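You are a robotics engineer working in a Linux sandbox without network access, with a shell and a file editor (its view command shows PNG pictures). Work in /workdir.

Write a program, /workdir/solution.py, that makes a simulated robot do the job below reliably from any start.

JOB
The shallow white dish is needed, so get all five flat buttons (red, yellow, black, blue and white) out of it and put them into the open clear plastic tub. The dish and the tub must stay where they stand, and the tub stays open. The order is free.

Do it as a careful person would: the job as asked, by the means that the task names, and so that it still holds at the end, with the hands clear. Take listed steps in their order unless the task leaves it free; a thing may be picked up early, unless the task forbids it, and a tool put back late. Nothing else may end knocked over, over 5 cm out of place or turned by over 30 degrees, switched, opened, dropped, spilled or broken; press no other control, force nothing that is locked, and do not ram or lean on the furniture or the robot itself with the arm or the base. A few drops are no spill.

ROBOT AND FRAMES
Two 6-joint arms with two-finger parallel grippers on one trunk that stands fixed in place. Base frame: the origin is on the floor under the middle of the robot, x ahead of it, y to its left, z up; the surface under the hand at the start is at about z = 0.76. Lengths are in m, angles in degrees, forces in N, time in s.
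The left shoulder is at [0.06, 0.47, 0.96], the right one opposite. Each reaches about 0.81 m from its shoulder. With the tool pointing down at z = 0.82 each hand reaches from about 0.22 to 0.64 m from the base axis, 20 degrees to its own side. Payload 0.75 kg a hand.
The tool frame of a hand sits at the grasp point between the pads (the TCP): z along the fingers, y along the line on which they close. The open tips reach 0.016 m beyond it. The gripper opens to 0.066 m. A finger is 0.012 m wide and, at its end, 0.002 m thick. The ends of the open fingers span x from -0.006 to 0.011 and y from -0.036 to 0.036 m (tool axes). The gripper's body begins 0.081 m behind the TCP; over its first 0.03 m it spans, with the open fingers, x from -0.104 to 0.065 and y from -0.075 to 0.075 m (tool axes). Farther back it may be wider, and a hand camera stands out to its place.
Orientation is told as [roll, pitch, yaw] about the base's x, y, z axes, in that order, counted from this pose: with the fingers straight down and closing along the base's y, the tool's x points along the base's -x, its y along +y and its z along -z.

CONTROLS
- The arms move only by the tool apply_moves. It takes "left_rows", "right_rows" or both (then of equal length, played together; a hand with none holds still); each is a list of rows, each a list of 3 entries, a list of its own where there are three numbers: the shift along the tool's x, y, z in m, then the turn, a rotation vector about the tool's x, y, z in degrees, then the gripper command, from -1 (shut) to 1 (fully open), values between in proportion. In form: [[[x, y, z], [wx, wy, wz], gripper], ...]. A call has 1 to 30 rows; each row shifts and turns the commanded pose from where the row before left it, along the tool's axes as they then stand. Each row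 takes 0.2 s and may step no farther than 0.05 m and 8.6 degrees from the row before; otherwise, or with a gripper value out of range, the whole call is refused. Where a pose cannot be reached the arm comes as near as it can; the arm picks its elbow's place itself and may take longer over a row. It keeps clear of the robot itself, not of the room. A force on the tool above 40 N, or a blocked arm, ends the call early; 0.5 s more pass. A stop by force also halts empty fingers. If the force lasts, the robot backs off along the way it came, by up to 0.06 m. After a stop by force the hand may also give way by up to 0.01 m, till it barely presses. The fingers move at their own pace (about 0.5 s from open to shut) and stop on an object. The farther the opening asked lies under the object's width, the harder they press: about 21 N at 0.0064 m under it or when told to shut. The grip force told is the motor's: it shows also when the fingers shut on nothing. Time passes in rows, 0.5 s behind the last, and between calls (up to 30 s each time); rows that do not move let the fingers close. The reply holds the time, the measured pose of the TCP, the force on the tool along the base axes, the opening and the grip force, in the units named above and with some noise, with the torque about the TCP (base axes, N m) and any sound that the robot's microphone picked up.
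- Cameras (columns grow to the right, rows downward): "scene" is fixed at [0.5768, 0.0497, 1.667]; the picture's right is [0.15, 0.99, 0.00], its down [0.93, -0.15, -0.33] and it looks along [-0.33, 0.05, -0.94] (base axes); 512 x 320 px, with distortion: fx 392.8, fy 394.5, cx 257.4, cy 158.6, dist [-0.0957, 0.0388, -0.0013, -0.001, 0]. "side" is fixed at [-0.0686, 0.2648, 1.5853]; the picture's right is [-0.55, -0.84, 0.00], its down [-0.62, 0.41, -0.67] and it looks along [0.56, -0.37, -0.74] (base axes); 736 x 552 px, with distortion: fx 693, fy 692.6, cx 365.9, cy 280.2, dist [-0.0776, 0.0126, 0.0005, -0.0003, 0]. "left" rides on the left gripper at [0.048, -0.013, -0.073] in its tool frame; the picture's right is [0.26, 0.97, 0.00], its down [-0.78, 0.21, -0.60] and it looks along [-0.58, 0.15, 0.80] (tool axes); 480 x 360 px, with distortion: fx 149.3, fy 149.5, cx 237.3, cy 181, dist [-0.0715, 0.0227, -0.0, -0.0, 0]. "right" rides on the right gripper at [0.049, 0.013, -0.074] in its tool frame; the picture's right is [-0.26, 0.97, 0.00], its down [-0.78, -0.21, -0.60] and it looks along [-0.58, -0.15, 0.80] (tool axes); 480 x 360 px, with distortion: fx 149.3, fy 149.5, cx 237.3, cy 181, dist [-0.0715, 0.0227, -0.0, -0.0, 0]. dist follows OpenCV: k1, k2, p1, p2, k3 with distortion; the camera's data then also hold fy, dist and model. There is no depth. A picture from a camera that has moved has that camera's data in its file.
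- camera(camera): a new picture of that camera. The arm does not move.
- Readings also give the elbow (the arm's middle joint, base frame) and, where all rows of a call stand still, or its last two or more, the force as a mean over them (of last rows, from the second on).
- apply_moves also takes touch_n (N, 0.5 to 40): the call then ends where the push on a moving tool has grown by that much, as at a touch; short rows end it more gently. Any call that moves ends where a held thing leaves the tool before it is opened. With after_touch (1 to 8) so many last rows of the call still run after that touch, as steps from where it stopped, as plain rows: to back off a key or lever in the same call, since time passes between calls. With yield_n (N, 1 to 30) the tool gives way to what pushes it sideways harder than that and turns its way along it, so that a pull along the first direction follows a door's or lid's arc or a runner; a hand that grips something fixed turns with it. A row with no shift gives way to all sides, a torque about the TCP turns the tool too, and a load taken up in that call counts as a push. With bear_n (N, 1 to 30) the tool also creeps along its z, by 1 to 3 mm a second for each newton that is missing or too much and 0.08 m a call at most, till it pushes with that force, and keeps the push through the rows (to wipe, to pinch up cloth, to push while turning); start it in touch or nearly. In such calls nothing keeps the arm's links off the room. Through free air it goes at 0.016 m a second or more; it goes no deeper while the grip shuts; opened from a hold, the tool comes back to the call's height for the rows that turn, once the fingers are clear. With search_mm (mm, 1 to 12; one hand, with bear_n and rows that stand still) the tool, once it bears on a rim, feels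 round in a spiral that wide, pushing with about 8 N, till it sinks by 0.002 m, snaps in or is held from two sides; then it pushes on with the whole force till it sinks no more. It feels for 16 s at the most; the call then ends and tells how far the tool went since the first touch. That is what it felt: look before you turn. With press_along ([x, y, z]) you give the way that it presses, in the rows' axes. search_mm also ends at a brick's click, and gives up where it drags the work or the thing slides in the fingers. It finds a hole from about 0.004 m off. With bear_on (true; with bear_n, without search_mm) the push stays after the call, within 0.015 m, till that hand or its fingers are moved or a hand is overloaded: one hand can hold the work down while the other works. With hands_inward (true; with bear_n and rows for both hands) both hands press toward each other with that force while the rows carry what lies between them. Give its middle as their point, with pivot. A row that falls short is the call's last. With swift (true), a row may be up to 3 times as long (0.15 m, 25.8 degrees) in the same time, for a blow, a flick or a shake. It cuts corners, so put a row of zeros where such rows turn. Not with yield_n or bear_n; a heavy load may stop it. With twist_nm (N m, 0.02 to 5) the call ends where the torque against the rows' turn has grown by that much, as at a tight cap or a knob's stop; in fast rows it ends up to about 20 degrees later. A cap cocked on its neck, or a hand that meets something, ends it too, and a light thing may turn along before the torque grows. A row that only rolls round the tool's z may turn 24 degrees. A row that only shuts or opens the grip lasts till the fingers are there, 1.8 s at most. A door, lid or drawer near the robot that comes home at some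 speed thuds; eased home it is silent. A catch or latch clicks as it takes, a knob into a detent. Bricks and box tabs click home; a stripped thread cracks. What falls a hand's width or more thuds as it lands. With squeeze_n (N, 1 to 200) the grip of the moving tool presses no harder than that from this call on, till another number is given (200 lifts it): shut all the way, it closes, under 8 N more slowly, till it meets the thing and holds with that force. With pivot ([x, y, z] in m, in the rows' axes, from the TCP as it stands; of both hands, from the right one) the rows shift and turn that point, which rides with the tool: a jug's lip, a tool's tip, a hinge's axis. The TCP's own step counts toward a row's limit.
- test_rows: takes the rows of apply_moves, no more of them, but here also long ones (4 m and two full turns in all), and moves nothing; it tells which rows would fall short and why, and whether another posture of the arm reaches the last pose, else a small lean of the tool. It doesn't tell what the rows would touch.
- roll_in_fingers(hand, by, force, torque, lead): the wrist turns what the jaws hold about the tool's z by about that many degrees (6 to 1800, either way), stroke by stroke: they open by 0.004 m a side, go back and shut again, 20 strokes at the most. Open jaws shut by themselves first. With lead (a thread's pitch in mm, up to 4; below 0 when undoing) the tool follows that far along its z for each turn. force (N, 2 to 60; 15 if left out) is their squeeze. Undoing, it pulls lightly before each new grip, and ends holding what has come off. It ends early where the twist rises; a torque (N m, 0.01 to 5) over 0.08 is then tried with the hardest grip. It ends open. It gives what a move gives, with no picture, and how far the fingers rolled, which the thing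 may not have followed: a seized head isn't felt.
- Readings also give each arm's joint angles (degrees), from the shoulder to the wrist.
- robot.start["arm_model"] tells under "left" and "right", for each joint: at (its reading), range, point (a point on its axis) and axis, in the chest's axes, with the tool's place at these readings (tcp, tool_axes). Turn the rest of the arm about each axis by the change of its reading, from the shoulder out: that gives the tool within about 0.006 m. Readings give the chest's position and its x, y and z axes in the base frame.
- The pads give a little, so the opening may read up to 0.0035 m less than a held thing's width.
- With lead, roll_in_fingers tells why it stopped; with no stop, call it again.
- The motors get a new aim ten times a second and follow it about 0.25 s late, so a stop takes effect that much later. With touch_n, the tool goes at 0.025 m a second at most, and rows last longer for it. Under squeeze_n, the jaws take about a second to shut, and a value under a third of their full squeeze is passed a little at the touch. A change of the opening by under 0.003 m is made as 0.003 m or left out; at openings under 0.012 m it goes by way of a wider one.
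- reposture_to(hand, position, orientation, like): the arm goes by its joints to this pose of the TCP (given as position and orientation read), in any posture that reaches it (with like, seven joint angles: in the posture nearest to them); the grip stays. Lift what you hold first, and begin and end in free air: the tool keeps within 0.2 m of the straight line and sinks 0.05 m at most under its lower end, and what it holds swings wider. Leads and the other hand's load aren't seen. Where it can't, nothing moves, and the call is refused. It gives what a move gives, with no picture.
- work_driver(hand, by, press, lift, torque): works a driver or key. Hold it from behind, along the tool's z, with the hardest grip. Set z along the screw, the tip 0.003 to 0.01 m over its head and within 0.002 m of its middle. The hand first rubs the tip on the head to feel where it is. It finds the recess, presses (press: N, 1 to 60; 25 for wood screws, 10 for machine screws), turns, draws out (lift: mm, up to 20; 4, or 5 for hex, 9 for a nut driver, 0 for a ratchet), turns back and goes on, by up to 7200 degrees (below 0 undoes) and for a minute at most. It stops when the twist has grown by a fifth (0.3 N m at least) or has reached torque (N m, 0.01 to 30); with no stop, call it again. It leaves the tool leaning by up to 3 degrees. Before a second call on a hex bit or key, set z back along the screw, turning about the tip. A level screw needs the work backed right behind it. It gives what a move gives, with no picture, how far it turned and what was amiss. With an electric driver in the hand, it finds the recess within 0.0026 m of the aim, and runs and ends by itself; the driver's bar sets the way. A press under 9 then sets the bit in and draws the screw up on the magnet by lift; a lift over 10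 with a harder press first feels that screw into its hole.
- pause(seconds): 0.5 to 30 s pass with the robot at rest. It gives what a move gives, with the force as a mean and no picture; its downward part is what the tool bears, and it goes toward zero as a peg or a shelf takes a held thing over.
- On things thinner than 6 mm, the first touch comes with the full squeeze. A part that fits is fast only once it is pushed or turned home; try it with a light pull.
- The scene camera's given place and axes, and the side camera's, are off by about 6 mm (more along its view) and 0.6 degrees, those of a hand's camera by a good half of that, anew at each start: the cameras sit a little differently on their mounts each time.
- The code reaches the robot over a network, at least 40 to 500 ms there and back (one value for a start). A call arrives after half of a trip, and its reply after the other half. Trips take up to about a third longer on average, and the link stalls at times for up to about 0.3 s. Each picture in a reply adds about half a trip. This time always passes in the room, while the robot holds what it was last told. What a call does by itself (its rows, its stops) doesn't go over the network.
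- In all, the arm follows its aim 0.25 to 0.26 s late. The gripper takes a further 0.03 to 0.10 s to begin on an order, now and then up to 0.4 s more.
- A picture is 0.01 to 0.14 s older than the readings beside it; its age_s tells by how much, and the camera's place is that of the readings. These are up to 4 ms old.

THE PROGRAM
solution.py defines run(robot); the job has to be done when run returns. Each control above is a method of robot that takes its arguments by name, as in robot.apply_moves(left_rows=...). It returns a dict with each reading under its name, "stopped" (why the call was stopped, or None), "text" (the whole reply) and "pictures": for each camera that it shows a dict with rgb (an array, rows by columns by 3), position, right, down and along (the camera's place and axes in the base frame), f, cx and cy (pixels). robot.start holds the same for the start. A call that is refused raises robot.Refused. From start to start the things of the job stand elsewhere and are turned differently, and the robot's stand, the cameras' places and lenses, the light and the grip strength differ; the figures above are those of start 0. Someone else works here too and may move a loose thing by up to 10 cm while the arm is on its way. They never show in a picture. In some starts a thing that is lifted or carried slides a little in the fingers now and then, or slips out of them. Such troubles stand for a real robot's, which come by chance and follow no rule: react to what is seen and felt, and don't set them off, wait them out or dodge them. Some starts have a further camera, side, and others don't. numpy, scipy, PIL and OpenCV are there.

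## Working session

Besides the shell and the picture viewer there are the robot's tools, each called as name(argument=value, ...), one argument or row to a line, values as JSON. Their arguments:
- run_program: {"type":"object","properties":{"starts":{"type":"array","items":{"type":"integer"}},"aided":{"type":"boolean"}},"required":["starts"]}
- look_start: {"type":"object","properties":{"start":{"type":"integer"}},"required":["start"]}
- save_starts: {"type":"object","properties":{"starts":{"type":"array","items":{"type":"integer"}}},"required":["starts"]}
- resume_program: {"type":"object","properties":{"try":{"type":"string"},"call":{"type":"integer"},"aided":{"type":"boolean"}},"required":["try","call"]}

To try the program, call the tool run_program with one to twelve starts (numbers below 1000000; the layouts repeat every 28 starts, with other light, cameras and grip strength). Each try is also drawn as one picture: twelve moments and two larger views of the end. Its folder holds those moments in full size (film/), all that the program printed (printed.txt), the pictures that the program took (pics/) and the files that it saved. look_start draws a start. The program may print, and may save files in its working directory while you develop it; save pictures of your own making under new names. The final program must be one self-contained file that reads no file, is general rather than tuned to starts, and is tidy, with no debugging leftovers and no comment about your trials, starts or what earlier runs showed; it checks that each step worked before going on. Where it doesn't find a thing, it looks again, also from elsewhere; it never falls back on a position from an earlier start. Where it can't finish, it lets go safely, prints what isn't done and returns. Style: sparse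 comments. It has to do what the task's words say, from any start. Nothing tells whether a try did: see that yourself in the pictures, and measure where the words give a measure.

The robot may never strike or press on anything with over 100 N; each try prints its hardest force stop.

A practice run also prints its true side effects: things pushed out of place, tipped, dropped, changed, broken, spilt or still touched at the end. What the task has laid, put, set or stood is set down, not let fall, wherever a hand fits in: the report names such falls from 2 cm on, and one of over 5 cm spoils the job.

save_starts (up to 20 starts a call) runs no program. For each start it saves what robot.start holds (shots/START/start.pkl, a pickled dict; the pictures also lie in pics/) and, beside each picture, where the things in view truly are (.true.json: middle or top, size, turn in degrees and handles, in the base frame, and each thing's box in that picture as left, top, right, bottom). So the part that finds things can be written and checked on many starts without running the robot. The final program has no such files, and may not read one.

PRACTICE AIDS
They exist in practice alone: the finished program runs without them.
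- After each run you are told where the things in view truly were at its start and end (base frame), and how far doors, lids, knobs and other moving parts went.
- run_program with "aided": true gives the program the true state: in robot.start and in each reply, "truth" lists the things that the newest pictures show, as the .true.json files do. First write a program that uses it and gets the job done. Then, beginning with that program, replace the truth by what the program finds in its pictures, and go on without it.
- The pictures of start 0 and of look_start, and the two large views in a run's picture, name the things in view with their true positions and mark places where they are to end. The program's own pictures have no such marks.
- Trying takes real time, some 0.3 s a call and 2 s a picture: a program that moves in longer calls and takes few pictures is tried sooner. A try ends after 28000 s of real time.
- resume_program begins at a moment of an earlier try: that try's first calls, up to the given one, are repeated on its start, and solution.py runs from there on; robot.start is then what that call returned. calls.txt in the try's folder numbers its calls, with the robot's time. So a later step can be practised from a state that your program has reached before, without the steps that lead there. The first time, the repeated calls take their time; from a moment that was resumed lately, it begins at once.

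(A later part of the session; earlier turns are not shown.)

run_program(
  starts=[0,1,2,5,6,7,9,10,13,18,19,21],
  aided=true,
)

```text
start 0: the program ran to its end; ended at 49 s after 39 calls; force stops 0; side effects: none; picture: runs/008_start0/film.png
truly, at the start (base frame, m): button middle [0.43, 0.127, 0.766], turned -90.0 degrees; plastic tub middle [0.383, -0.044, 0.818], turned 152.0 degrees; button middle [0.408, 0.143, 0.766], turned -90.0 degrees; button middle [0.452, 0.143, 0.766], turned -90.0 degrees; button middle [0.416, 0.169, 0.766], turned -90.0 degrees; button middle [0.444, 0.169, 0.766], turned -90.0 degrees; button dish middle [0.43, 0.15, 0.772], turned -90.0 degrees; sewing thread middle [0.585, -0.168, 0.76]
truly, at the end (base frame, m): button middle [0.43, 0.127, 0.766], turned -90.0 degrees; plastic tub middle [0.383, -0.044, 0.818], turned 152.0 degrees; button middle [0.408, 0.143, 0.766], turned -90.0 degrees; button middle [0.452, 0.143, 0.766], turned -90.0 degrees; button middle [0.416, 0.169, 0.766], turned -90.0 degrees; button middle [0.444, 0.169, 0.766], turned -90.0 degrees; button dish middle [0.43, 0.15, 0.772], turned -90.0 degrees; wrist strap middle [0.576, -0.33, 0.762]; charging cable plug middle [0.625, -0.348, 0.763], turned -54.0 degrees
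right park [ 0.28 -0.4   1.  ] err [-0.7 -1.1  4.1] rot [ 1.5 -1.4  0. ] None
left park [0.28 0.4  1.  ] err [-0.3 -0.5  3.9] rot [-0.7 -1.4  0.2] None
left dish [0.43  0.15  0.927] err [ 0.7 -1.   0.2] rot [-0.2 -0.3  0.2] None
left dish [0.43  0.15  0.927] err [ 0.2 -0.7  0.5] rot [ 0.1  0.2 -0.4] None
left dish [0.43  0.15  0.927] err [ 0.7 -0.3 -0.1] rot [ 0.1 -0.1 -0.1] None
left dish [0.43  0.15  0.927] err [-0.1  0.8  1.2] rot [ 0.  -0.1  0.2] None
left dish [0.44 0.15 0.85] err [ 0.1 -0.3  2.2] rot [-0.2 -0.1 -0.1] None
left dish [0.43  0.15  0.805] err [-1.1  0.8 -0.7] rot [-0.   0.1  0. ] None -> [-2.3  1.3 -3.1] -> [ 0.3 -0.1 -0.6]
left dish [0.43 0.15 0.82] err [-0.1  0.3 -1.3] rot [-0.   0.1 -0.3] None
left dish [0.43 0.15 0.82] err [ 0.7 -0.2  2.1] rot [-0.1 -0.2  0.2] None
left dish [0.43  0.15  0.927] err [-0.8  0.   0.8] rot [-0.1 -0.   0.1] None
left dish [0.354 0.215 0.927] err [ 0.9 -2.1  5.1] rot [-0.5 -0.6 -0.1] None
left park [0.28 0.4  1.  ] err [-1.9 -0.1  4.7] rot [-0.5 -1.3 -0.1] None
right far [0.33  0.    0.927] err [ 0.6 -1.7 -2. ] rot [-0.2 -0.3  0. ] None
right far [0.3   0.03  0.927] err [-0.5  1.8 -0.2] rot [-0.2 -0.1  0.1] None
right tub [ 0.383 -0.044  0.967] err [-0.6  1.  -5. ] rot [-0.4  0.5  0.2] None
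right tub [ 0.383 -0.044  0.927] err [1.4 0.9 3.6] rot [ 0.2 -0.3 -0.2] None
right tub [ 0.383 -0.044  0.9  ] err [-0.5 -0.1  1.7] rot [ 0.3 -0.1  0.3] None -> [-0.3 -0.6 -0.3] -> [-0.6 -0.5 -2.4]
right tub [ 0.383 -0.044  0.927] err [-0.3 -0.5 -3.7] rot [-0.4  0.2 -0.1] None
right park [ 0.28 -0.4   1.  ] err [-1.2  0.3  6. ] rot [ 1.  -0.9  0.3] None

start 1: the program ran to its end; ended at 52 s after 39 calls; force stops 0; side effects: none; picture: runs/008_start1/film.png
truly, at the start (base frame, m): button middle [0.43, 0.127, 0.766], turned -90.0 degrees; plastic tub middle [0.379, -0.107, 0.818], turned 132.0 degrees; button middle [0.408, 0.143, 0.766], turned -90.0 degrees; button middle [0.452, 0.143, 0.766], turned -90.0 degrees; button middle [0.416, 0.169, 0.766], turned -90.0 degrees; button middle [0.444, 0.169, 0.766], turned -90.0 degrees; button dish middle [0.43, 0.15, 0.772], turned -90.0 degrees; threaded needle middle [0.541, -0.003, 0.76], turned -9.0 degrees; sewing thread middle [0.585, -0.168, 0.76]
truly, at the end (base frame, m): button middle [0.43, 0.127, 0.766], turned -90.0 degrees; plastic tub middle [0.379, -0.107, 0.818], turned 132.0 degrees; button middle [0.408, 0.143, 0.766], turned -90.0 degrees; button middle [0.452, 0.143, 0.766], turned -90.0 degrees; button middle [0.416, 0.169, 0.766], turned -90.0 degrees; button middle [0.444, 0.169, 0.766], turned -90.0 degrees; button dish middle [0.43, 0.15, 0.772], turned -90.0 degrees; wrist strap middle [0.576, -0.33, 0.762]; charging cable plug middle [0.625, -0.348, 0.763], turned -54.0 degrees; power bank middle [0.661, -0.415, 0.772], turned -101.0 degrees
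right park [ 0.28 -0.4   1.  ] err [1.2 0.5 5.1] rot [ 1.3 -1.3  0.1] None
left park [0.28 0.4  1.  ] err [0.7 0.8 4.5] rot [-0.7 -1.6 -0.1] None
left dish [0.43  0.15  0.927] err [-1.7  1.  -0. ] rot [-0.1 -0.4  0. ] None
left dish [0.43  0.15  0.927] err [ 2.1 -1.4  0. ] rot [0.2 0.1 0.1] None
left dish [0.43  0.15  0.927] err [ 2.6 -1.2  0.3] rot [0.1 0.2 0.1] None
left dish [0.43  0.15  0.927] err [-0.4 -0.5 -1.3] rot [-0.2 -0.1 -0.2] None
left dish [0.44 0.15 0.85] err [ 0.5 -0.9 -1. ] rot [-0.2 -0.1 -0.1] None
left dish [0.43  0.15  0.805] err [-0.4 -0.3 -1. ] rot [-0.2 -0.1 -0.3] None -> [-0.7  1.1 -2.3] -> [ 0.5  0.5 -1.6]
left dish [0.43 0.15 0.82] err [-1.1 -0.3  0. ] rot [-0.1  0.1  0.1] None
left dish [0.43 0.15 0.82] err [ 0.9 -0.2  3.1] rot [-0.2 -0.3 -0. ] None
left dish [0.43  0.15  0.927] err [0.  0.4 0.8] rot [-0.  -0.2 -0.1] None
left dish [0.354 0.215 0.927] err [ 0.6 -0.9  5.9] rot [-0.7 -0.6  0.2] None
left park [0.28 0.4  1.  ] err [-1.9 -0.   6.2] rot [-0.9 -1.6 -0. ] None
right far [0.33  0.    0.927] err [-0.1 -1.3 -3.5] rot [-0.2 -0.3 -0.2] None
right far [0.3   0.03  0.927] err [ 0.3  1.5 -0.6] rot [-0.  -0.   0.5] None
right tub [ 0.379 -0.107  0.967] err [0.7 0.8 1.8] rot [ 0.3 -0.1 -0.2] None
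right tub [ 0.379 -0.107  0.927] err [-0.7 -1.   0.8] rot [0.1 0.1 0.2] None
right tub [ 0.379 -0.107  0.9  ] err [-0.7  0.1 -0.8] rot [-0.1 -0.1  0.2] None -> [-1.6 -0.7 -1.9] -> [0.5 0.5 0.3]
right tub [ 0.379 -0.107  0.927] err [-0.6 -1.1 -1.3] rot [-0.1  0.3 -0. ] None
right park [ 0.28 -0.4   1.  ] err [-1.1 -1.1  3.1] rot [ 0.5 -1.3  0.2] None

start 2: the program ran to its end; ended at 57 s after 39 calls; force stops 0; side effects: none; picture: runs/008_start2/film.png
truly, at the start (base frame, m): button middle [0.38, 0.077, 0.766], turned -90.0 degrees; plastic tub middle [0.368, -0.209, 0.818], turned 32.0 degrees; button middle [0.358, 0.093, 0.766], turned -90.0 degrees; button middle [0.402, 0.093, 0.766], turned -90.0 degrees; button middle [0.366, 0.119, 0.766], turned -90.0 degrees; button middle [0.394, 0.119, 0.766], turned -90.0 degrees; button dish middle [0.38, 0.1, 0.772], turned -90.0 degrees; sewing thread middle [0.535, -0.218, 0.76]
truly, at the end (base frame, m): button middle [0.38, 0.077, 0.766], turned -90.0 degrees; plastic tub middle [0.368, -0.209, 0.818], turned 32.0 degrees; button middle [0.358, 0.093, 0.766], turned -90.0 degrees; button middle [0.402, 0.093, 0.766], turned -90.0 degrees; button middle [0.366, 0.119, 0.766], turned -90.0 degrees; button middle [0.394, 0.119, 0.766], turned -90.0 degrees; wrist strap middle [0.526, -0.38, 0.762]; charging cable plug middle [0.575, -0.398, 0.763], turned -54.0 degrees; sewing thread middle [0.535, -0.218, 0.76]; button dish middle [0.38, 0.1, 0.772], turned -90.0 degrees; power bank middle [0.611, -0.465, 0.772], turned -101.0 degrees
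right park [ 0.28 -0.4   1.  ] err [-0.3  1.4  7.1] rot [ 1.4 -1.4  0. ] None
left park [0.28 0.4  1.  ] err [-0.1 -0.   2.8] rot [-1.2 -1.4 -0.1] None
left dish [0.38  0.1   0.927] err [-2.3  1.1 -0.6] rot [ 0.6 -0.   0.1] None
left dish [0.38  0.1   0.927] err [ 1.4 -1.6 -1.3] rot [-0.4 -0.1 -0.1] None
left dish [0.38  0.1   0.927] err [ 0.2  0.1 -2.2] rot [ 0.3 -0.2  0.1] None
left dish [0.38  0.1   0.927] err [-0.1  0.7  0. ] rot [-0.2  0.4 -0.1] None
left dish [0.39 0.1  0.85] err [ 1.3 -0.3  2.3] rot [-0.  -0.2 -0.2] None
left dish [0.38  0.1   0.805] err [-0.8  0.3  0. ] rot [-0.2  0.   0. ] None -> [-1.1  1.2 -2.4] -> [-0.7  0.5 -2. ]
left dish [0.38 0.1  0.82] err [ 0.  -0.5 -1.9] rot [0.2 0.2 0.2] None
left dish [0.38 0.1  0.82] err [0.9 0.1 1.2] rot [-0.  -0.1  0.1] None
left dish [0.38  0.1   0.927] err [-0.1 -1.2  0. ] rot [-0.2  0.  -0.1] None
left dish [0.315 0.176 0.927] err [-0.3 -0.6  4.2] rot [-0.7 -0.4 -0.2] None
left park [0.28 0.4  1.  ] err [-3.4  0.2  4. ] rot [-0.7 -1.1 -0.2] None
right far [0.33  0.    0.927] err [ 1.1 -2.8 -3.5] rot [-0.4 -0.   0. ] None
right far [0.3   0.03  0.927] err [-1.2  1.3 -0.5] rot [-0.1 -0.   0.1] None
right tub [ 0.368 -0.209  0.967] err [0.9 3.4 2.8] rot [ 0.7 -0.4  0. ] None
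right tub [ 0.368 -0.209  0.927] err [-1.  -1.7 -0.9] rot [0.1 0.2 0.1] None
right tub [ 0.368 -0.209  0.9  ] err [-1.7 -3.3 -1.9] rot [-0.1  0.   0. ] None -> [-2.5 -1.9 -3.5] -> [-0.7  0.1  1.2]
right tub [ 0.368 -0.209  0.927] err [0.2 0.8 1.4] rot [ 0.2 -0.1  0. ] None
right park [ 0.28 -0.4   1.  ] err [-0.5  0.3  2.3] rot [ 0.6 -1.2  0.2] None

start 5: the program ran to its end; ended at 52 s after 35 calls; force stops 0; side effects: none; picture: runs/008_start5/film.png
truly, at the start (base frame, m): button middle [0.38, -0.023, 0.766], turned -90.0 degrees; plastic tub middle [0.355, -0.17, 0.818], turned 117.0 degrees; button middle [0.358, -0.007, 0.766], turned -90.0 degrees; button middle [0.402, -0.007, 0.766], turned -90.0 degrees; button middle [0.366, 0.019, 0.766], turned -90.0 degrees; button middle [0.394, 0.019, 0.766], turned -90.0 degrees; button dish middle [0.38, 0.0, 0.772], turned -90.0 degrees; threaded needle middle [0.49, -0.153, 0.76], turned -9.0 degrees; sewing thread middle [0.535, -0.318, 0.76]; pair of shorts middle [0.617, -0.096, 0.766], its own corners [[0.539, 0.037, 0.761], [0.525, 0.041, 0.761], [0.555, -0.321, 0.762], [0.505, -0.198, 0.762]], 56% lying open
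truly, at the end (base frame, m): button middle [0.38, -0.023, 0.766], turned -90.0 degrees; plastic tub middle [0.355, -0.17, 0.818], turned 117.0 degrees; button middle [0.358, -0.007, 0.766], turned -90.0 degrees; button middle [0.402, -0.007, 0.766], turned -90.0 degrees; button middle [0.366, 0.019, 0.766], turned -90.0 degrees; button middle [0.394, 0.019, 0.766], turned -90.0 degrees; wrist strap middle [0.526, -0.48, 0.762]; sewing thread middle [0.535, -0.318, 0.76]; charging cable plug middle [0.575, -0.498, 0.763], turned -54.0 degrees; threaded needle middle [0.49, -0.153, 0.76], turned -9.0 degrees; power bank middle [0.611, -0.565, 0.772], turned -101.0 degrees; handwritten list middle [0.644, 0.427, 0.76], its own corners [[0.517, 0.441, 0.76], [0.588, 0.312, 0.76], [0.772, 0.412, 0.76], [0.701, 0.542, 0.76]], 100% lying open
right park [ 0.28 -0.4   1.  ] err [ 1.8 -0.6  2.7] rot [ 0.9 -1.4  0. ] None
left park [0.28 0.4  1.  ] err [-1.8 -0.2  5.7] rot [-1.2 -0.9 -0. ] None
left dish [0.38  0.    0.927] err [ 3.5  0.7 -0.3] rot [ 0.3 -0.6 -0.2] None
left dish [0.38  0.    0.927] err [-1.2 -1.  -6.7] rot [ 0.3  0.1 -0. ] None
left dish [0.38  0.    0.927] err [-1.6 -0.9  2.8] rot [-0.1  0.1 -0.2] None
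left dish [0.38  0.    0.927] err [-0.6  0.3 -4.6] rot [-0.   0.2  0.2] None
left dish [0.38  0.    0.927] err [0.1 0.4 3.1] rot [ 0.  -0.  -0.2] None
left dish [0.324 0.083 0.927] err [ 0.5 -0.4  3.6] rot [-0.4 -0.5  0.1] None
left park [0.28 0.4  1.  ] err [-0.7  0.8  5.9] rot [-0.8 -1.2 -0.6] None
right dish [0.38  0.    0.927] err [-1.7  1.6 -1.6] rot [0.  0.  0.2] None
right dish [0.38  0.    0.927] err [-1.3  0.8  1.6] rot [-0.1  0.2  0.3] None
right dish [0.38  0.    0.927] err [ 0.8 -0.4 -4.3] rot [-0.2 -0.  -0.5] None
right dish [0.38  0.    0.927] err [0.5 0.8 2.5] rot [ 0.3 -0.  -0.1] None
right dish [0.38  0.    0.927] err [ 0.2  1.  -1.7] rot [ 0.3 -0.  -0.1] None
right dish [ 0.324 -0.083  0.927] err [0.5 0.9 1.5] rot [ 0.1 -0.4  0.3] None
right tub [ 0.355 -0.17   0.967] err [-0.5 -0.2  2.3] rot [ 0.3 -0.3 -0.1] None
right tub [ 0.355 -0.17   0.927] err [-1.7 -0.8  3.3] rot [ 0.1 -0.  -0.2] None
right tub [ 0.355 -0.17   0.9  ] err [-0.4 -1.9 -0.5] rot [-0.   0.1  0.2] None -> [-0.6 -2.1 -2.2] -> [-1.6  0.2 -0.6]
right tub [ 0.355 -0.17   0.927] err [-0.4  0.8 -1.4] rot [-0.2  0.2  0.1] None
right park [ 0.28 -0.4   1.  ] err [-0.7  0.9  3.8] rot [ 0.7 -1.2  0.1] None

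start 6: the program ran to its end; ended at 47 s after 39 calls; force stops 0; side effects: none; picture: runs/008_start6/film.png
truly, at the start (base frame, m): button middle [0.38, 0.077, 0.766], turned -90.0 degrees; plastic tub middle [0.39, -0.133, 0.818], turned 7.0 degrees; button middle [0.358, 0.093, 0.766], turned -90.0 degrees; button middle [0.402, 0.093, 0.766], turned -90.0 degrees; button middle [0.366, 0.119, 0.766], turned -90.0 degrees; button middle [0.394, 0.119, 0.766], turned -90.0 degrees; button dish middle [0.38, 0.1, 0.772], turned -90.0 degrees; threaded needle middle [0.491, -0.053, 0.76], turned -9.0 degrees; sewing thread middle [0.535, -0.218, 0.76]
truly, at the end (base frame, m): button middle [0.38, 0.077, 0.766], turned -90.0 degrees; plastic tub middle [0.39, -0.133, 0.818], turned 7.0 degrees; button middle [0.358, 0.093, 0.766], turned -90.0 degrees; button middle [0.402, 0.093, 0.766], turned -90.0 degrees; button middle [0.366, 0.119, 0.766], turned -90.0 degrees; button middle [0.394, 0.119, 0.766], turned -90.0 degrees; wrist strap middle [0.526, -0.38, 0.762]; charging cable plug middle [0.575, -0.398, 0.763], turned -54.0 degrees; sewing thread middle [0.535, -0.218, 0.76]; button dish middle [0.38, 0.1, 0.772], turned -90.0 degrees; power bank middle [0.611, -0.465, 0.772], turned -101.0 degrees
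right park [ 0.28 -0.4   1.  ] err [-0.7  0.3  5.6] rot [ 1.4 -1.5  0. ] None
left park [0.28 0.4  1.  ] err [-0.3  0.1  3.9] rot [-1.  -1.6 -0.1] None
left dish [0.38  0.1   0.927] err [-1.   1.1 -2.3] rot [ 0.2 -0.1  0.2] None
left dish [0.38  0.1   0.927] err [ 0.  -1.7  0.7] rot [-0.2  0.  -0.3] None
left dish [0.38  0.1   0.927] err [ 2.2 -0.4  1.5] rot [-0.1 -0.3  0.1] None
left dish [0.38  0.1   0.927] err [ 0.2 -0.4  0.1] rot [-0.2  0.1  0. ] None
left dish [0.39 0.1  0.85] err [-0.8  1.2 -0.2] rot [ 0.2  0.3 -0.1] None
left dish [0.38  0.1   0.805] err [ 0.7  0.2 -0.8] rot [ 0.2 -0.1  0. ] None -> [-1.2  1.3 -2.9] -> [-0.7  0.1  0.9]
left dish [0.38 0.1  0.82] err [ 0.3 -1.3  1.5] rot [-0.3 -0.1  0. ] None
left dish [0.38 0.1  0.82] err [-0.1  0.7  1.1] rot [-0.   0.1 -0. ] None
left dish [0.38  0.1   0.927] err [ 1.2 -1.6  1. ] rot [ 0.1 -0.2  0.2] None
left dish [0.315 0.176 0.927] err [ 1.  -0.4  7. ] rot [-0.7 -0.6  0.6] None
left park [0.28 0.4  1.  ] err [-1.5  2.2  6. ] rot [-0.9 -1.4 -0.2] None
right far [0.33  0.    0.927] err [ 0.2 -0.5  1.3] rot [-0.1 -0.6  0.1] None
right far [0.3   0.03  0.927] err [-1.3  0.4 -2.9] rot [-0.1 -0.   0.4] None
right tub [ 0.39  -0.133  0.967] err [1.4 1.  0.1] rot [ 0.4 -0.  -0.1] None
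right tub [ 0.39  -0.133  0.927] err [ 0.9  0.6 -0.2] rot [ 0.   0.  -0.2] None
right tub [ 0.39  -0.133  0.9  ] err [-0.3 -0.5 -2.1] rot [-0.1  0.2  0.4] None -> [-1.1  1.  -0.5] -> [-1.9  0.4 -0.2]
right tub [ 0.39  -0.133  0.927] err [-0.7 -1.4 -1.3] rot [-0.2  0.5 -0.4] None
right park [ 0.28 -0.4   1.  ] err [-0.6 -4.3  6.7] rot [ 0.7 -1.2  0. ] None

start 7: the program ran to its end; ended at 52 s after 39 calls; force stops 0; side effects: none; picture: runs/008_start7/film.png
truly, at the start (base frame, m): button middle [0.43, 0.127, 0.766], turned -90.0 degrees; plastic tub middle [0.305, -0.032, 0.818], turned 55.0 degrees; button middle [0.408, 0.143, 0.766], turned -90.0 degrees; button middle [0.452, 0.143, 0.766], turned -90.0 degrees; button middle [0.416, 0.169, 0.766], turned -90.0 degrees; button middle [0.444, 0.169, 0.766], turned -90.0 degrees; button dish middle [0.43, 0.15, 0.772], turned -90.0 degrees; threaded needle middle [0.541, -0.003, 0.76], turned -9.0 degrees; sewing thread middle [0.585, -0.168, 0.76]
truly, at the end (base frame, m): button middle [0.43, 0.127, 0.766], turned -90.0 degrees; plastic tub middle [0.305, -0.032, 0.818], turned 55.0 degrees; button middle [0.408, 0.143, 0.766], turned -90.0 degrees; button middle [0.452, 0.143, 0.766], turned -90.0 degrees; button middle [0.416, 0.169, 0.766], turned -90.0 degrees; button middle [0.444, 0.169, 0.766], turned -90.0 degrees; button dish middle [0.43, 0.15, 0.772], turned -90.0 degrees; wrist strap middle [0.576, -0.33, 0.762]; charging cable plug middle [0.625, -0.348, 0.763], turned -54.0 degrees
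right park [ 0.28 -0.4   1.  ] err [ 0.2 -0.1  4.5] rot [ 1.4 -1.3  0.1] None
left park [0.28 0.4  1.  ] err [ 0.1 -1.7  1.8] rot [-0.7 -1.5 -0. ] None
left dish [0.43  0.15  0.927] err [-2.   4.6 -3.5] rot [0.3 0.2 0. ] None
left dish [0.43  0.15  0.927] err [ 0.5 -3.   2.7] rot [-0.1  0.  -0.1] None
left dish [0.43  0.15  0.927] err [ 1.  -2.5  0.6] rot [-0.1 -0.2 -0.1] None
left dish [0.43  0.15  0.927] err [-0.3 -0.9 -1. ] rot [-0.1  0.1 -0.2] None
left dish [0.44 0.15 0.85] err [-2.1 -0.6  0.9] rot [-0.1  0.  -0.2] None
left dish [0.43  0.15  0.805] err [ 0.2  2.  -1.4] rot [-0.   0.2  0.3] None -> [-0.6  0.8 -0.4] -> [-0.  -0.1 -0.2]
left dish [0.43 0.15 0.82] err [-1.1  1.  -3.1] rot [ 0.5  0.4 -0.1] None
left dish [0.43 0.15 0.82] err [ 0.5 -1.   2.1] rot [-0.4 -0.3 -0.2] None
left dish [0.43  0.15  0.927] err [-1.2  1.3  0.1] rot [ 0.4 -0.  -0.2] None
left dish [0.354 0.215 0.927] err [2.2 0.5 4.8] rot [-0.7 -0.6  0.2] None
left park [0.28 0.4  1.  ] err [-3.  -1.   4.9] rot [-0.7 -1.4 -0.2] None
right far [0.33  0.    0.927] err [2.1 1.6 1.3] rot [-0.2 -0.3  0. ] None
right far [0.3   0.03  0.927] err [-1.   0.1 -4.8] rot [-0.3 -0.1  0.2] None
right tub [ 0.305 -0.032  0.967] err [ 0.6  0.6 -0.1] rot [0. 0. 0.] None
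right tub [ 0.305 -0.032  0.927] err [-0.6 -1.4 -1.6] rot [-0.1  0.1 -0.4] None
right tub [ 0.305 -0.032  0.9  ] err [-1.2 -2.4 -3. ] rot [-0.2  0.   0.3] None -> [-1.8 -2.4 -4.2] -> [-0.5  0.1  0.6]
right tub [ 0.305 -0.032  0.927] err [ 2.2  2.1 -4.1] rot [-0.3  0.1 -0.1] None
right park [ 0.28 -0.4   1.  ] err [-1.  -2.2  8.9] rot [ 1.5 -1.1  0. ] None

start 9: the program ran to its end; ended at 45 s after 29 calls; force stops 0; side effects: none; picture: runs/008_start9/film.png
truly, at the start (base frame, m): button middle [0.43, 0.027, 0.766], turned -90.0 degrees; plastic tub middle [0.442, -0.102, 0.818], turned -52.0 degrees; button middle [0.408, 0.043, 0.766], turned -90.0 degrees; button middle [0.452, 0.043, 0.766], turned -90.0 degrees; button middle [0.416, 0.069, 0.766], turned -90.0 degrees; button middle [0.444, 0.069, 0.766], turned -90.0 degrees; button dish middle [0.43, 0.05, 0.772], turned -90.0 degrees
truly, at the end (base frame, m): button middle [0.43, 0.027, 0.766], turned -90.0 degrees; plastic tub middle [0.442, -0.102, 0.818], turned -52.0 degrees; button middle [0.408, 0.043, 0.766], turned -90.0 degrees; button middle [0.452, 0.043, 0.766], turned -90.0 degrees; button middle [0.416, 0.069, 0.766], turned -90.0 degrees; button middle [0.444, 0.069, 0.766], turned -90.0 degrees; wrist strap middle [0.576, -0.43, 0.762]; sewing thread middle [0.585, -0.268, 0.76]; charging cable plug middle [0.625, -0.448, 0.763], turned -54.0 degrees
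right park [ 0.28 -0.4   1.  ] err [-0.2 -0.3  6.1] rot [ 1.1 -1.4  0. ] None
left park [0.28 0.4  1.  ] err [-0.7  0.7  5. ] rot [-1.4 -1.5  0.1] None
left dish [0.43  0.05  0.927] err [ 1.7  1.1 -2.6] rot [ 0.4 -0.2 -0. ] None
left dish [0.43  0.05  0.927] err [ 0.2 -2.1 -0.3] rot [-0.2 -0.2 -0.3] None
left dish [0.43  0.05  0.927] err [-1.7 -0.8 -2.2] rot [0.2 0.2 0. ] None
left dish [0.43  0.05  0.927] err [-0.   0.3  1.8] rot [ 0.  -0.2  0.1] None
left dish [0.43  0.05  0.927] err [ 0.8 -0.7  3.2] rot [-0.4 -0.4  0.1] None
left dish [0.364 0.125 0.927] err [0.9 0.6 1.6] rot [-0.4 -0.   0. ] None
left park [0.28 0.4  1.  ] err [-1.7 -0.1  6. ] rot [-0.6 -1.3 -0. ] None
right far [0.33  0.    0.927] err [-0.2 -0.3 -1.4] rot [-0.1 -0.2 -0.2] None
right far [0.3   0.03  0.927] err [-1.   1.2  0.1] rot [-0.2 -0.   0.6] None
right tub [ 0.442 -0.102  0.967] err [-1.  -0.5 -6.5] rot [-0.1  0.6 -0.1] None
right tub [ 0.442 -0.102  0.927] err [1.6 1.1 6.1] rot [ 0.6 -0.3 -0.2] None
right tub [ 0.442 -0.102  0.9  ] err [-0.4 -0.1  1. ] rot [-0.  -0.1  0.1] None -> [-1.  -0.7 -2.2] -> [-0.3 -1.1 -2. ]
right tub [ 0.442 -0.102  0.927] err [-0.5 -0.5 -1.1] rot [-0.   0.2 -0. ] None
right park [ 0.28 -0.4   1.  ] err [-0.1 -1.4  6.4] rot [ 0.5 -1.4  0.2] None

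start 10: the program ran to its end; ended at 48 s after 39 calls; force stops 0; side effects: none; picture: runs/008_start10/film.png
truly, at the start (base frame, m): button middle [0.43, 0.027, 0.766], turned -90.0 degrees; plastic tub middle [0.412, -0.158, 0.818], turned -175.0 degrees; button middle [0.408, 0.043, 0.766], turned -90.0 degrees; button middle [0.452, 0.043, 0.766], turned -90.0 degrees; button middle [0.416, 0.069, 0.766], turned -90.0 degrees; button middle [0.444, 0.069, 0.766], turned -90.0 degrees; button dish middle [0.43, 0.05, 0.772], turned -90.0 degrees; threaded needle middle [0.541, -0.103, 0.76], turned -9.0 degrees
truly, at the end (base frame, m): button middle [0.43, 0.027, 0.766], turned -90.0 degrees; plastic tub middle [0.412, -0.158, 0.818], turned -175.0 degrees; button middle [0.408, 0.043, 0.766], turned -90.0 degrees; button middle [0.452, 0.043, 0.766], turned -90.0 degrees; button middle [0.416, 0.069, 0.766], turned -90.0 degrees; button middle [0.444, 0.069, 0.766], turned -90.0 degrees; wrist strap middle [0.576, -0.43, 0.762]; sewing thread middle [0.585, -0.268, 0.76]; charging cable plug middle [0.625, -0.448, 0.763], turned -54.0 degrees
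right park [ 0.28 -0.4   1.  ] err [ 1.6 -0.5  5.9] rot [ 1.2 -1.3  0.2] None
left park [0.28 0.4  1.  ] err [-1.6  0.8  4.4] rot [-1.4 -1.  -0.2] None
left dish [0.43  0.05  0.927] err [ 0.1 -1.  -1.2] rot [ 0.3 -0.4  0.2] None
left dish [0.43  0.05  0.927] err [ 1.7  0.2 -0.7] rot [ 0.1 -0.1 -0.3] None
left dish [0.43  0.05  0.927] err [ 0.5  0.1 -1.4] rot [0.2 0.1 0.2] None
left dish [0.43  0.05  0.927] err [-0.8 -0.6 -0.5] rot [0.1 0.2 0.1] None
left dish [0.44 0.05 0.85] err [ 1.1 -0.5  1.4] rot [-0.2 -0.1 -0.2] None
left dish [0.43  0.05  0.805] err [ 1.   0.2 -2. ] rot [-0.1 -0.1 -0.2] None -> [-1.  -0.7 -0.3] -> [-1.2  0.1 -3.4]
left dish [0.43 0.05 0.82] err [-1.7  2.6 -4.6] rot [ 0.4  0.5 -0.2] None
left dish [0.43 0.05 0.82] err [ 2.  -0.8  4.2] rot [-0.1 -0.4 -0.2] None
left dish [0.43  0.05  0.927] err [ 0.7 -2.   5.5] rot [-0.5 -0.3 -0. ] None
left dish [0.364 0.125 0.927] err [-0.6  1.3  5.7] rot [-0.2 -0.3  0. ] None
left park [0.28 0.4  1.  ] err [-1.1  0.1  6. ] rot [-1.1 -1.2 -0.1] None
right far [0.33  0.    0.927] err [ 1.1 -0.5 -6.1] rot [-0.5 -0.1 -0.1] None
right far [0.3   0.03  0.927] err [-1.4  0.5 -3.6] rot [-0.5  0.4  0.3] None
right tub [ 0.412 -0.158  0.967] err [ 0.9 -1.1 -1.6] rot [-0.2  0.3  0.1] None
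right tub [ 0.412 -0.158  0.927] err [ 0.3 -0.6  0.2] rot [ 0.1  0.1 -0.2] None
right tub [ 0.412 -0.158  0.9  ] err [-2.1  0.6 -1.7] rot [-0.1 -0.1  0.4] None -> [-2.9 -0.3 -1.5] -> [ 0.3  0.1 -1.8]
right tub [ 0.412 -0.158  0.927] err [ 0.   0.8 -1. ] rot [ 0.  -0.2 -0.2] None
right park [ 0.28 -0.4   1.  ] err [0.5 0.2 6.7] rot [ 0.8 -1.2  0.2] None

start 13: the program ran to its end; ended at 45 s after 39 calls; force stops 0; side effects: none; picture: runs/008_start13/film.png
truly, at the start (base frame, m): button middle [0.43, 0.127, 0.766], turned -90.0 degrees; plastic tub middle [0.306, -0.101, 0.818], turned -71.0 degrees; button middle [0.408, 0.143, 0.766], turned -90.0 degrees; button middle [0.452, 0.143, 0.766], turned -90.0 degrees; button middle [0.416, 0.169, 0.766], turned -90.0 degrees; button middle [0.444, 0.169, 0.766], turned -90.0 degrees; button dish middle [0.43, 0.15, 0.772], turned -90.0 degrees; threaded needle middle [0.541, -0.003, 0.76], turned -9.0 degrees; sewing thread middle [0.585, -0.168, 0.76]
truly, at the end (base frame, m): button middle [0.43, 0.127, 0.766], turned -90.0 degrees; plastic tub middle [0.306, -0.101, 0.818], turned -71.0 degrees; button middle [0.408, 0.143, 0.766], turned -90.0 degrees; button middle [0.452, 0.143, 0.766], turned -90.0 degrees; button middle [0.416, 0.169, 0.766], turned -90.0 degrees; button middle [0.444, 0.169, 0.766], turned -90.0 degrees; button dish middle [0.43, 0.15, 0.772], turned -90.0 degrees; wrist strap middle [0.576, -0.33, 0.762]; charging cable plug middle [0.625, -0.348, 0.763], turned -54.0 degrees; power bank middle [0.661, -0.415, 0.772], turned -101.0 degrees
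right park [ 0.28 -0.4   1.  ] err [ 0.8 -0.   3.2] rot [ 1.8 -1.3  0. ] None
left park [0.28 0.4  1.  ] err [ 0.4 -1.3  4.7] rot [-0.9 -1.3 -0. ] None
left dish [0.43  0.15  0.927] err [-0.9 -1.2  0.7] rot [ 0.1 -0.2 -0.2] None
left dish [0.43  0.15  0.927] err [ 0.9 -0.3 -0.9] rot [-0.1  0.  -0.1] None
left dish [0.43  0.15  0.927] err [-0.8  1.4 -2.9] rot [ 0.4  0.1 -0.1] None
left dish [0.43  0.15  0.927] err [-0.3 -0.1 -0.4] rot [-0.1 -0.   0. ] None
left dish [0.44 0.15 0.85] err [-0.3  1.4  1.7] rot [-0.2 -0.1 -0. ] None
left dish [0.43  0.15  0.805] err [-2.   2.7 -2.6] rot [ 0.2  0.3 -0. ] None -> [-2.4  1.7 -3. ] -> [ 0.2 -1.  -0.2]
left dish [0.43 0.15 0.82] err [-0.  -0.4 -1.8] rot [0.1 0.2 0.2] None
left dish [0.43 0.15 0.82] err [ 1.1 -0.5  1.1] rot [-0.1 -0.3  0. ] None
left dish [0.43  0.15  0.927] err [ 0.9 -1.   1.6] rot [-0.3 -0.2  0.1] None
left dish [0.354 0.215 0.927] err [-1.1  0.3  3.4] rot [-0.3 -0.4 -0.2] None
left park [0.28 0.4  1.  ] err [-1.6  1.6  5.8] rot [-0.6 -1.2 -0. ] None
right far [0.33  0.    0.927] err [ 1.  -0.3 -5.3] rot [-0.7 -0.   0.1] None
right far [0.3   0.03  0.927] err [-2.  -2.2 -4.3] rot [-0.5  0.1  0.1] None
right tub [ 0.306 -0.101  0.967] err [ 0.7 -0.4  2. ] rot [ 0.3 -0.2  0.1] None
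right tub [ 0.306 -0.101  0.927] err [-0.1  0.5  1.8] rot [ 0.5 -0.2 -0.1] None
right tub [ 0.306 -0.101  0.9  ] err [-0.5  0.5 -0.1] rot [ 0.2 -0.   0.3] None -> [ 0.7 -0.4 -1.3] -> [ 0.3 -0.2 -0.5]
right tub [ 0.306 -0.101  0.927] err [-0.3 -1.1 -1.8] rot [-0.2 -0.1  0.1] None
right park [ 0.28 -0.4   1.  ] err [-0.8  3.1  3.5] rot [ 0.7 -0.6  0. ] None

start 18: the program ran to its end; ended at 68 s after 55 calls; force stops 0; side effects: none; picture: runs/008_start18/film.png
truly, at the start (base frame, m): button middle [0.38, -0.023, 0.766], turned -90.0 degrees; plastic tub middle [0.351, -0.237, 0.818], turned -81.0 degrees; button middle [0.358, -0.007, 0.766], turned -90.0 degrees; button middle [0.402, -0.007, 0.766], turned -90.0 degrees; button middle [0.366, 0.019, 0.766], turned -90.0 degrees; button middle [0.394, 0.019, 0.766], turned -90.0 degrees; button dish middle [0.38, 0.0, 0.772], turned -90.0 degrees
truly, at the end (base frame, m): button middle [0.38, -0.023, 0.766], turned -90.0 degrees; plastic tub middle [0.351, -0.237, 0.818], turned -81.0 degrees; button middle [0.358, -0.007, 0.766], turned -90.0 degrees; button middle [0.402, -0.007, 0.766], turned -90.0 degrees; button middle [0.366, 0.019, 0.766], turned -90.0 degrees; button middle [0.394, 0.019, 0.766], turned -90.0 degrees; wrist strap middle [0.526, -0.48, 0.762]; sewing thread middle [0.535, -0.318, 0.76]; power bank middle [0.611, -0.565, 0.772], turned -101.0 degrees; handwritten list middle [0.644, 0.427, 0.76], its own corners [[0.517, 0.441, 0.76], [0.588, 0.312, 0.76], [0.772, 0.412, 0.76], [0.701, 0.542, 0.76]], 100% lying open
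right park [ 0.28 -0.4   1.  ] err [-1.5  0.8  5.8] rot [ 1.1 -1.3  0.1] None
left park [0.28 0.4  1.  ] err [ 0.6 -1.1  0.9] rot [-1.4 -1.1  0.1] None
left dish [0.38  0.    0.927] err [-2.7 -0.2 -5.5] rot [ 0.5  0.1 -0.1] None
left dish [0.38  0.    0.927] err [-0.3  1.2 -2.5] rot [ 0.5 -0.  -0.3] None
left dish [0.38  0.    0.927] err [-0.4  0.  -4.2] rot [ 0.2  0.3 -0.1] None
left dish [0.38  0.    0.927] err [0.8 0.3 6.5] rot [-0.6 -0.4  0.1] None
left dish [0.39 0.   0.85] err [1.6 0.  3.5] rot [-0.7 -0.6  0.1] None
left dish [0.38  0.    0.805] err [-2.6 -2.  -1.9] rot [ 0.4  0.2 -0. ] None -> [-3.1  2.2 -8.8] -> [-0.2  2.7 -3.1]
left dish [0.38 0.   0.82] err [-0.4  0.9 -0.3] rot [-0.1  0.2  0. ] None
left dish [0.38 0.   0.82] err [-0.1 -0.9  2.8] rot [-0.3 -0.3 -0. ] None
left dish [0.38  0.    0.927] err [-0.7  0.1 -1.1] rot [ 0.3  0.3 -0. ] None
left dish [0.324 0.083 0.927] err [ 2.7 -0.5  3.9] rot [-0.5 -0.2  0.1] None
left park [0.28 0.4  1.  ] err [-0.8  4.1  5.3] rot [-0.7 -1.1 -0. ] None
right dish [0.38  0.    0.927] err [ 1.3 -0.2 -1.3] rot [-0.3 -0.4  0.2] None
right dish [0.38  0.    0.927] err [-1.6 -1.  -6.9] rot [-0.7  0.4  0.1] None
right dish [0.38  0.    0.927] err [ 0.1  0.  -1.5] rot [ 0.1  0.2 -0.1] None
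right dish [0.38  0.    0.927] err [0.5 0.2 0. ] rot [ 0.2 -0.1 -0.1] None
right dish [0.39 0.   0.85] err [-1.2 -2.1  2.9] rot [ 0.4 -0.4  0.2] None
right dish [0.38  0.    0.805] err [ 0.5 -0.1 -2.5] rot [-0.3  0.2  0.3] None -> [-1.1 -0.1 -3.9] -> [-1.  -1.2 -5.7]
right dish [0.38 0.   0.82] err [ 0.7  0.4 -0.3] rot [ 0.1 -0.2  0. ] None
right dish [0.38 0.   0.82] err [0.2 0.1 3.2] rot [-0.   0.1 -0.1] None
right dish [0.38  0.    0.927] err [-0.   0.9  3.5] rot [0. 0. 0.] None
right dish [ 0.324 -0.083  0.927] err [-0.7 -0.   0.3] rot [0. 0. 0.] None
right tub [ 0.351 -0.237  0.967] err [-2.7 -1.1  0.6] rot [ 0.2 -0.1  0. ] None
right tub [ 0.351 -0.237  0.927] err [-0.9  0.2 -0.1] rot [ 0.3  0.1 -0.1] None
right tub [ 0.351 -0.237  0.9  ] err [-1.8 -2.4 -1.3] rot [-0.2 -0.  -0. ] None -> [-3.1 -2.8 -2.8] -> [-0.7 -0.3 -1.8]
right tub [ 0.351 -0.237  0.927] err [ 0.2 -1.2 -0.1] rot [ 0.3 -0.2  0. ] None
right park [ 0.28 -0.4   1.  ] err [0.2 4.5 2.1] rot [ 0.5 -0.9 -0.1] None

start 19: the program ran to its end; ended at 56 s after 39 calls; force stops 0; side effects: none; picture: runs/008_start19/film.png
truly, at the start (base frame, m): button middle [0.48, 0.177, 0.766], turned -90.0 degrees; plastic tub middle [0.454, -0.102, 0.818], turned -57.0 degrees; button middle [0.458, 0.193, 0.766], turned -90.0 degrees; button middle [0.502, 0.193, 0.766], turned -90.0 degrees; button middle [0.466, 0.219, 0.766], turned -90.0 degrees; button middle [0.494, 0.219, 0.766], turned -90.0 degrees; button dish middle [0.48, 0.2, 0.772], turned -90.0 degrees
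truly, at the end (base frame, m): button middle [0.48, 0.177, 0.766], turned -90.0 degrees; plastic tub middle [0.454, -0.102, 0.818], turned -57.0 degrees; button middle [0.458, 0.193, 0.766], turned -90.0 degrees; button middle [0.502, 0.193, 0.766], turned -90.0 degrees; button middle [0.466, 0.219, 0.766], turned -90.0 degrees; button middle [0.494, 0.219, 0.766], turned -90.0 degrees; button dish middle [0.48, 0.2, 0.772], turned -90.0 degrees; wrist strap middle [0.626, -0.28, 0.762]
right park [ 0.28 -0.4   1.  ] err [-0.8  0.1  4. ] rot [ 1.7 -1.4 -0.1] None
left park [0.28 0.4  1.  ] err [0.4 0.1 6.9] rot [-0.6 -1.3 -0. ] None
left dish [0.48  0.2   0.927] err [-0.8  1.1 -3.8] rot [0.1 0.2 0. ] None
left dish [0.48  0.2   0.927] err [ 0.8 -2.7  1. ] rot [-0.4 -0.2 -0.3] None
left dish [0.48  0.2   0.927] err [-1.  -0.5  0.3] rot [0.1 0.2 0.3] None
left dish [0.48  0.2   0.927] err [ 0.2  0.1 -1.1] rot [-0.1 -0.2  0.3] None
left dish [0.49 0.2  0.85] err [ 1.5 -0.3  1.5] rot [-0.  -0.1 -0.2] None
left dish [0.48  0.2   0.805] err [-1.2  0.9 -0.9] rot [ 0.2  0.2 -0.2] None -> [-0.4 -0.5 -1.7] -> [-1.2 -0.  -1.4]
left dish [0.48 0.2  0.82] err [ 1.1  0.5 -0.8] rot [ 0.1 -0.3 -0. ] None
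left dish [0.48 0.2  0.82] err [ 0.4 -0.6  2.2] rot [-0.1  0.   0.2] None
left dish [0.48  0.2   0.927] err [-0.2 -1.2 -0.5] rot [ 0.2 -0.  -0.1] None
left dish [0.396 0.254 0.927] err [ 0.7 -1.9  5.5] rot [-0.5 -0.5 -0.2] None
left park [0.28 0.4  1.  ] err [-1.8  1.9  8.8] rot [-0.4 -1.2  0.2] None
right far [0.33  0.    0.927] err [-1.2 -2.2 -3.6] rot [-0.3 -0.5  0.1] None
right far [0.3   0.03  0.927] err [-1.4  2.9 -0.9] rot [-0.1 -0.   0.3] None
right tub [ 0.454 -0.102  0.967] err [-1.9 -0.3 -6.6] rot [-0.5  0.8  0.3] None
right tub [ 0.454 -0.102  0.927] err [ 1.4  0.8 -0.8] rot [-0.  -0.1 -0. ] None
right tub [ 0.454 -0.102  0.9  ] err [-0.5  0.3 -2.9] rot [-0.1  0.4 -0. ] None -> [-0.6 -0.3 -3.5] -> [ 0.4 -0.7 -2.5]
right tub [ 0.454 -0.102  0.927] err [0.8 0.3 0.3] rot [-0.2 -0.   0. ] None
right park [ 0.28 -0.4   1.  ] err [-2.5 -0.8  8.2] rot [ 1.  -1.4  0.4] None

start 21: the program ran to its end; ended at 44 s after 29 calls; force stops 0; side effects: none; picture: runs/008_start21/film.png
truly, at the start (base frame, m): button middle [0.43, 0.027, 0.766], turned -90.0 degrees; plastic tub middle [0.364, -0.105, 0.818], turned 152.0 degrees; button middle [0.408, 0.043, 0.766], turned -90.0 degrees; button middle [0.452, 0.043, 0.766], turned -90.0 degrees; button middle [0.416, 0.069, 0.766], turned -90.0 degrees; button middle [0.444, 0.069, 0.766], turned -90.0 degrees; button dish middle [0.43, 0.05, 0.772], turned -90.0 degrees
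truly, at the end (base frame, m): button middle [0.43, 0.027, 0.766], turned -90.0 degrees; plastic tub middle [0.364, -0.105, 0.818], turned 152.0 degrees; button middle [0.408, 0.043, 0.766], turned -90.0 degrees; button middle [0.452, 0.043, 0.766], turned -90.0 degrees; button middle [0.416, 0.069, 0.766], turned -90.0 degrees; button middle [0.444, 0.069, 0.766], turned -90.0 degrees; wrist strap middle [0.576, -0.43, 0.762]; sewing thread middle [0.585, -0.268, 0.76]; charging cable plug middle [0.625, -0.448, 0.763], turned -54.0 degrees
right park [ 0.28 -0.4   1.  ] err [-2.6  1.4  1.3] rot [ 1.2 -1.1  0. ] None
left park [0.28 0.4  1.  ] err [-0.8  0.3  5.1] rot [-0.9 -1.7 -0. ] None
left dish [0.43  0.05  0.927] err [1.9 0.1 0.2] rot [ 0.1 -0.4  0.2] None
left dish [0.43  0.05  0.927] err [-1.7 -1.4 -3.2] rot [ 0.   0.2 -0.1] None
left dish [0.43  0.05  0.927] err [ 0.2 -0.2  2.5] rot [-0.1 -0.2 -0.4] None
left dish [0.43  0.05  0.927] err [ 0.6  0.2 -0.5] rot [-0.1 -0.1  0.4] None
left dish [0.43  0.05  0.927] err [ 0.4  0.1 -0.7] rot [-0.1 -0.1  0.1] None
left dish [0.364 0.125 0.927] err [ 0.  -0.7  4.6] rot [-0.4 -0.2 -0.2] None
left park [0.28 0.4  1.  ] err [-1.7  0.5  5.2] rot [-0.8 -1.4 -0.3] None
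right far [0.33  0.    0.927] err [-2.3 -2.4 -2.8] rot [-0.2 -0.3 -0.1] None
right far [0.3   0.03  0.927] err [ 0.2 -0.1 -0.5] rot [-0.2 -0.   0.4] None
right tub [ 0.364 -0.105  0.967] err [-0.8  0.3 -1.1] rot [ 0.   0.2 -0.3] None
right tub [ 0.364 -0.105  0.927] err [ 1.9 -0.1  2.4] rot [ 0.  -0.1 -0. ] None
right tub [ 0.364 -0.105  0.9  ] err [-0.7 -0.3 -0.1] rot [-0.2  0.1  0.3] None -> [-1.4  0.2 -1.7] -> [-0.9 -0.6 -1.4]
right tub [ 0.364 -0.105  0.927] err [ 1.2 -1.  -0.9] rot [-0.1 -0.3 -0. ] None
right park [ 0.28 -0.4   1.  ] err [0.7 1.6 3.5] rot [ 0.9 -1.2 -0.2] None
```

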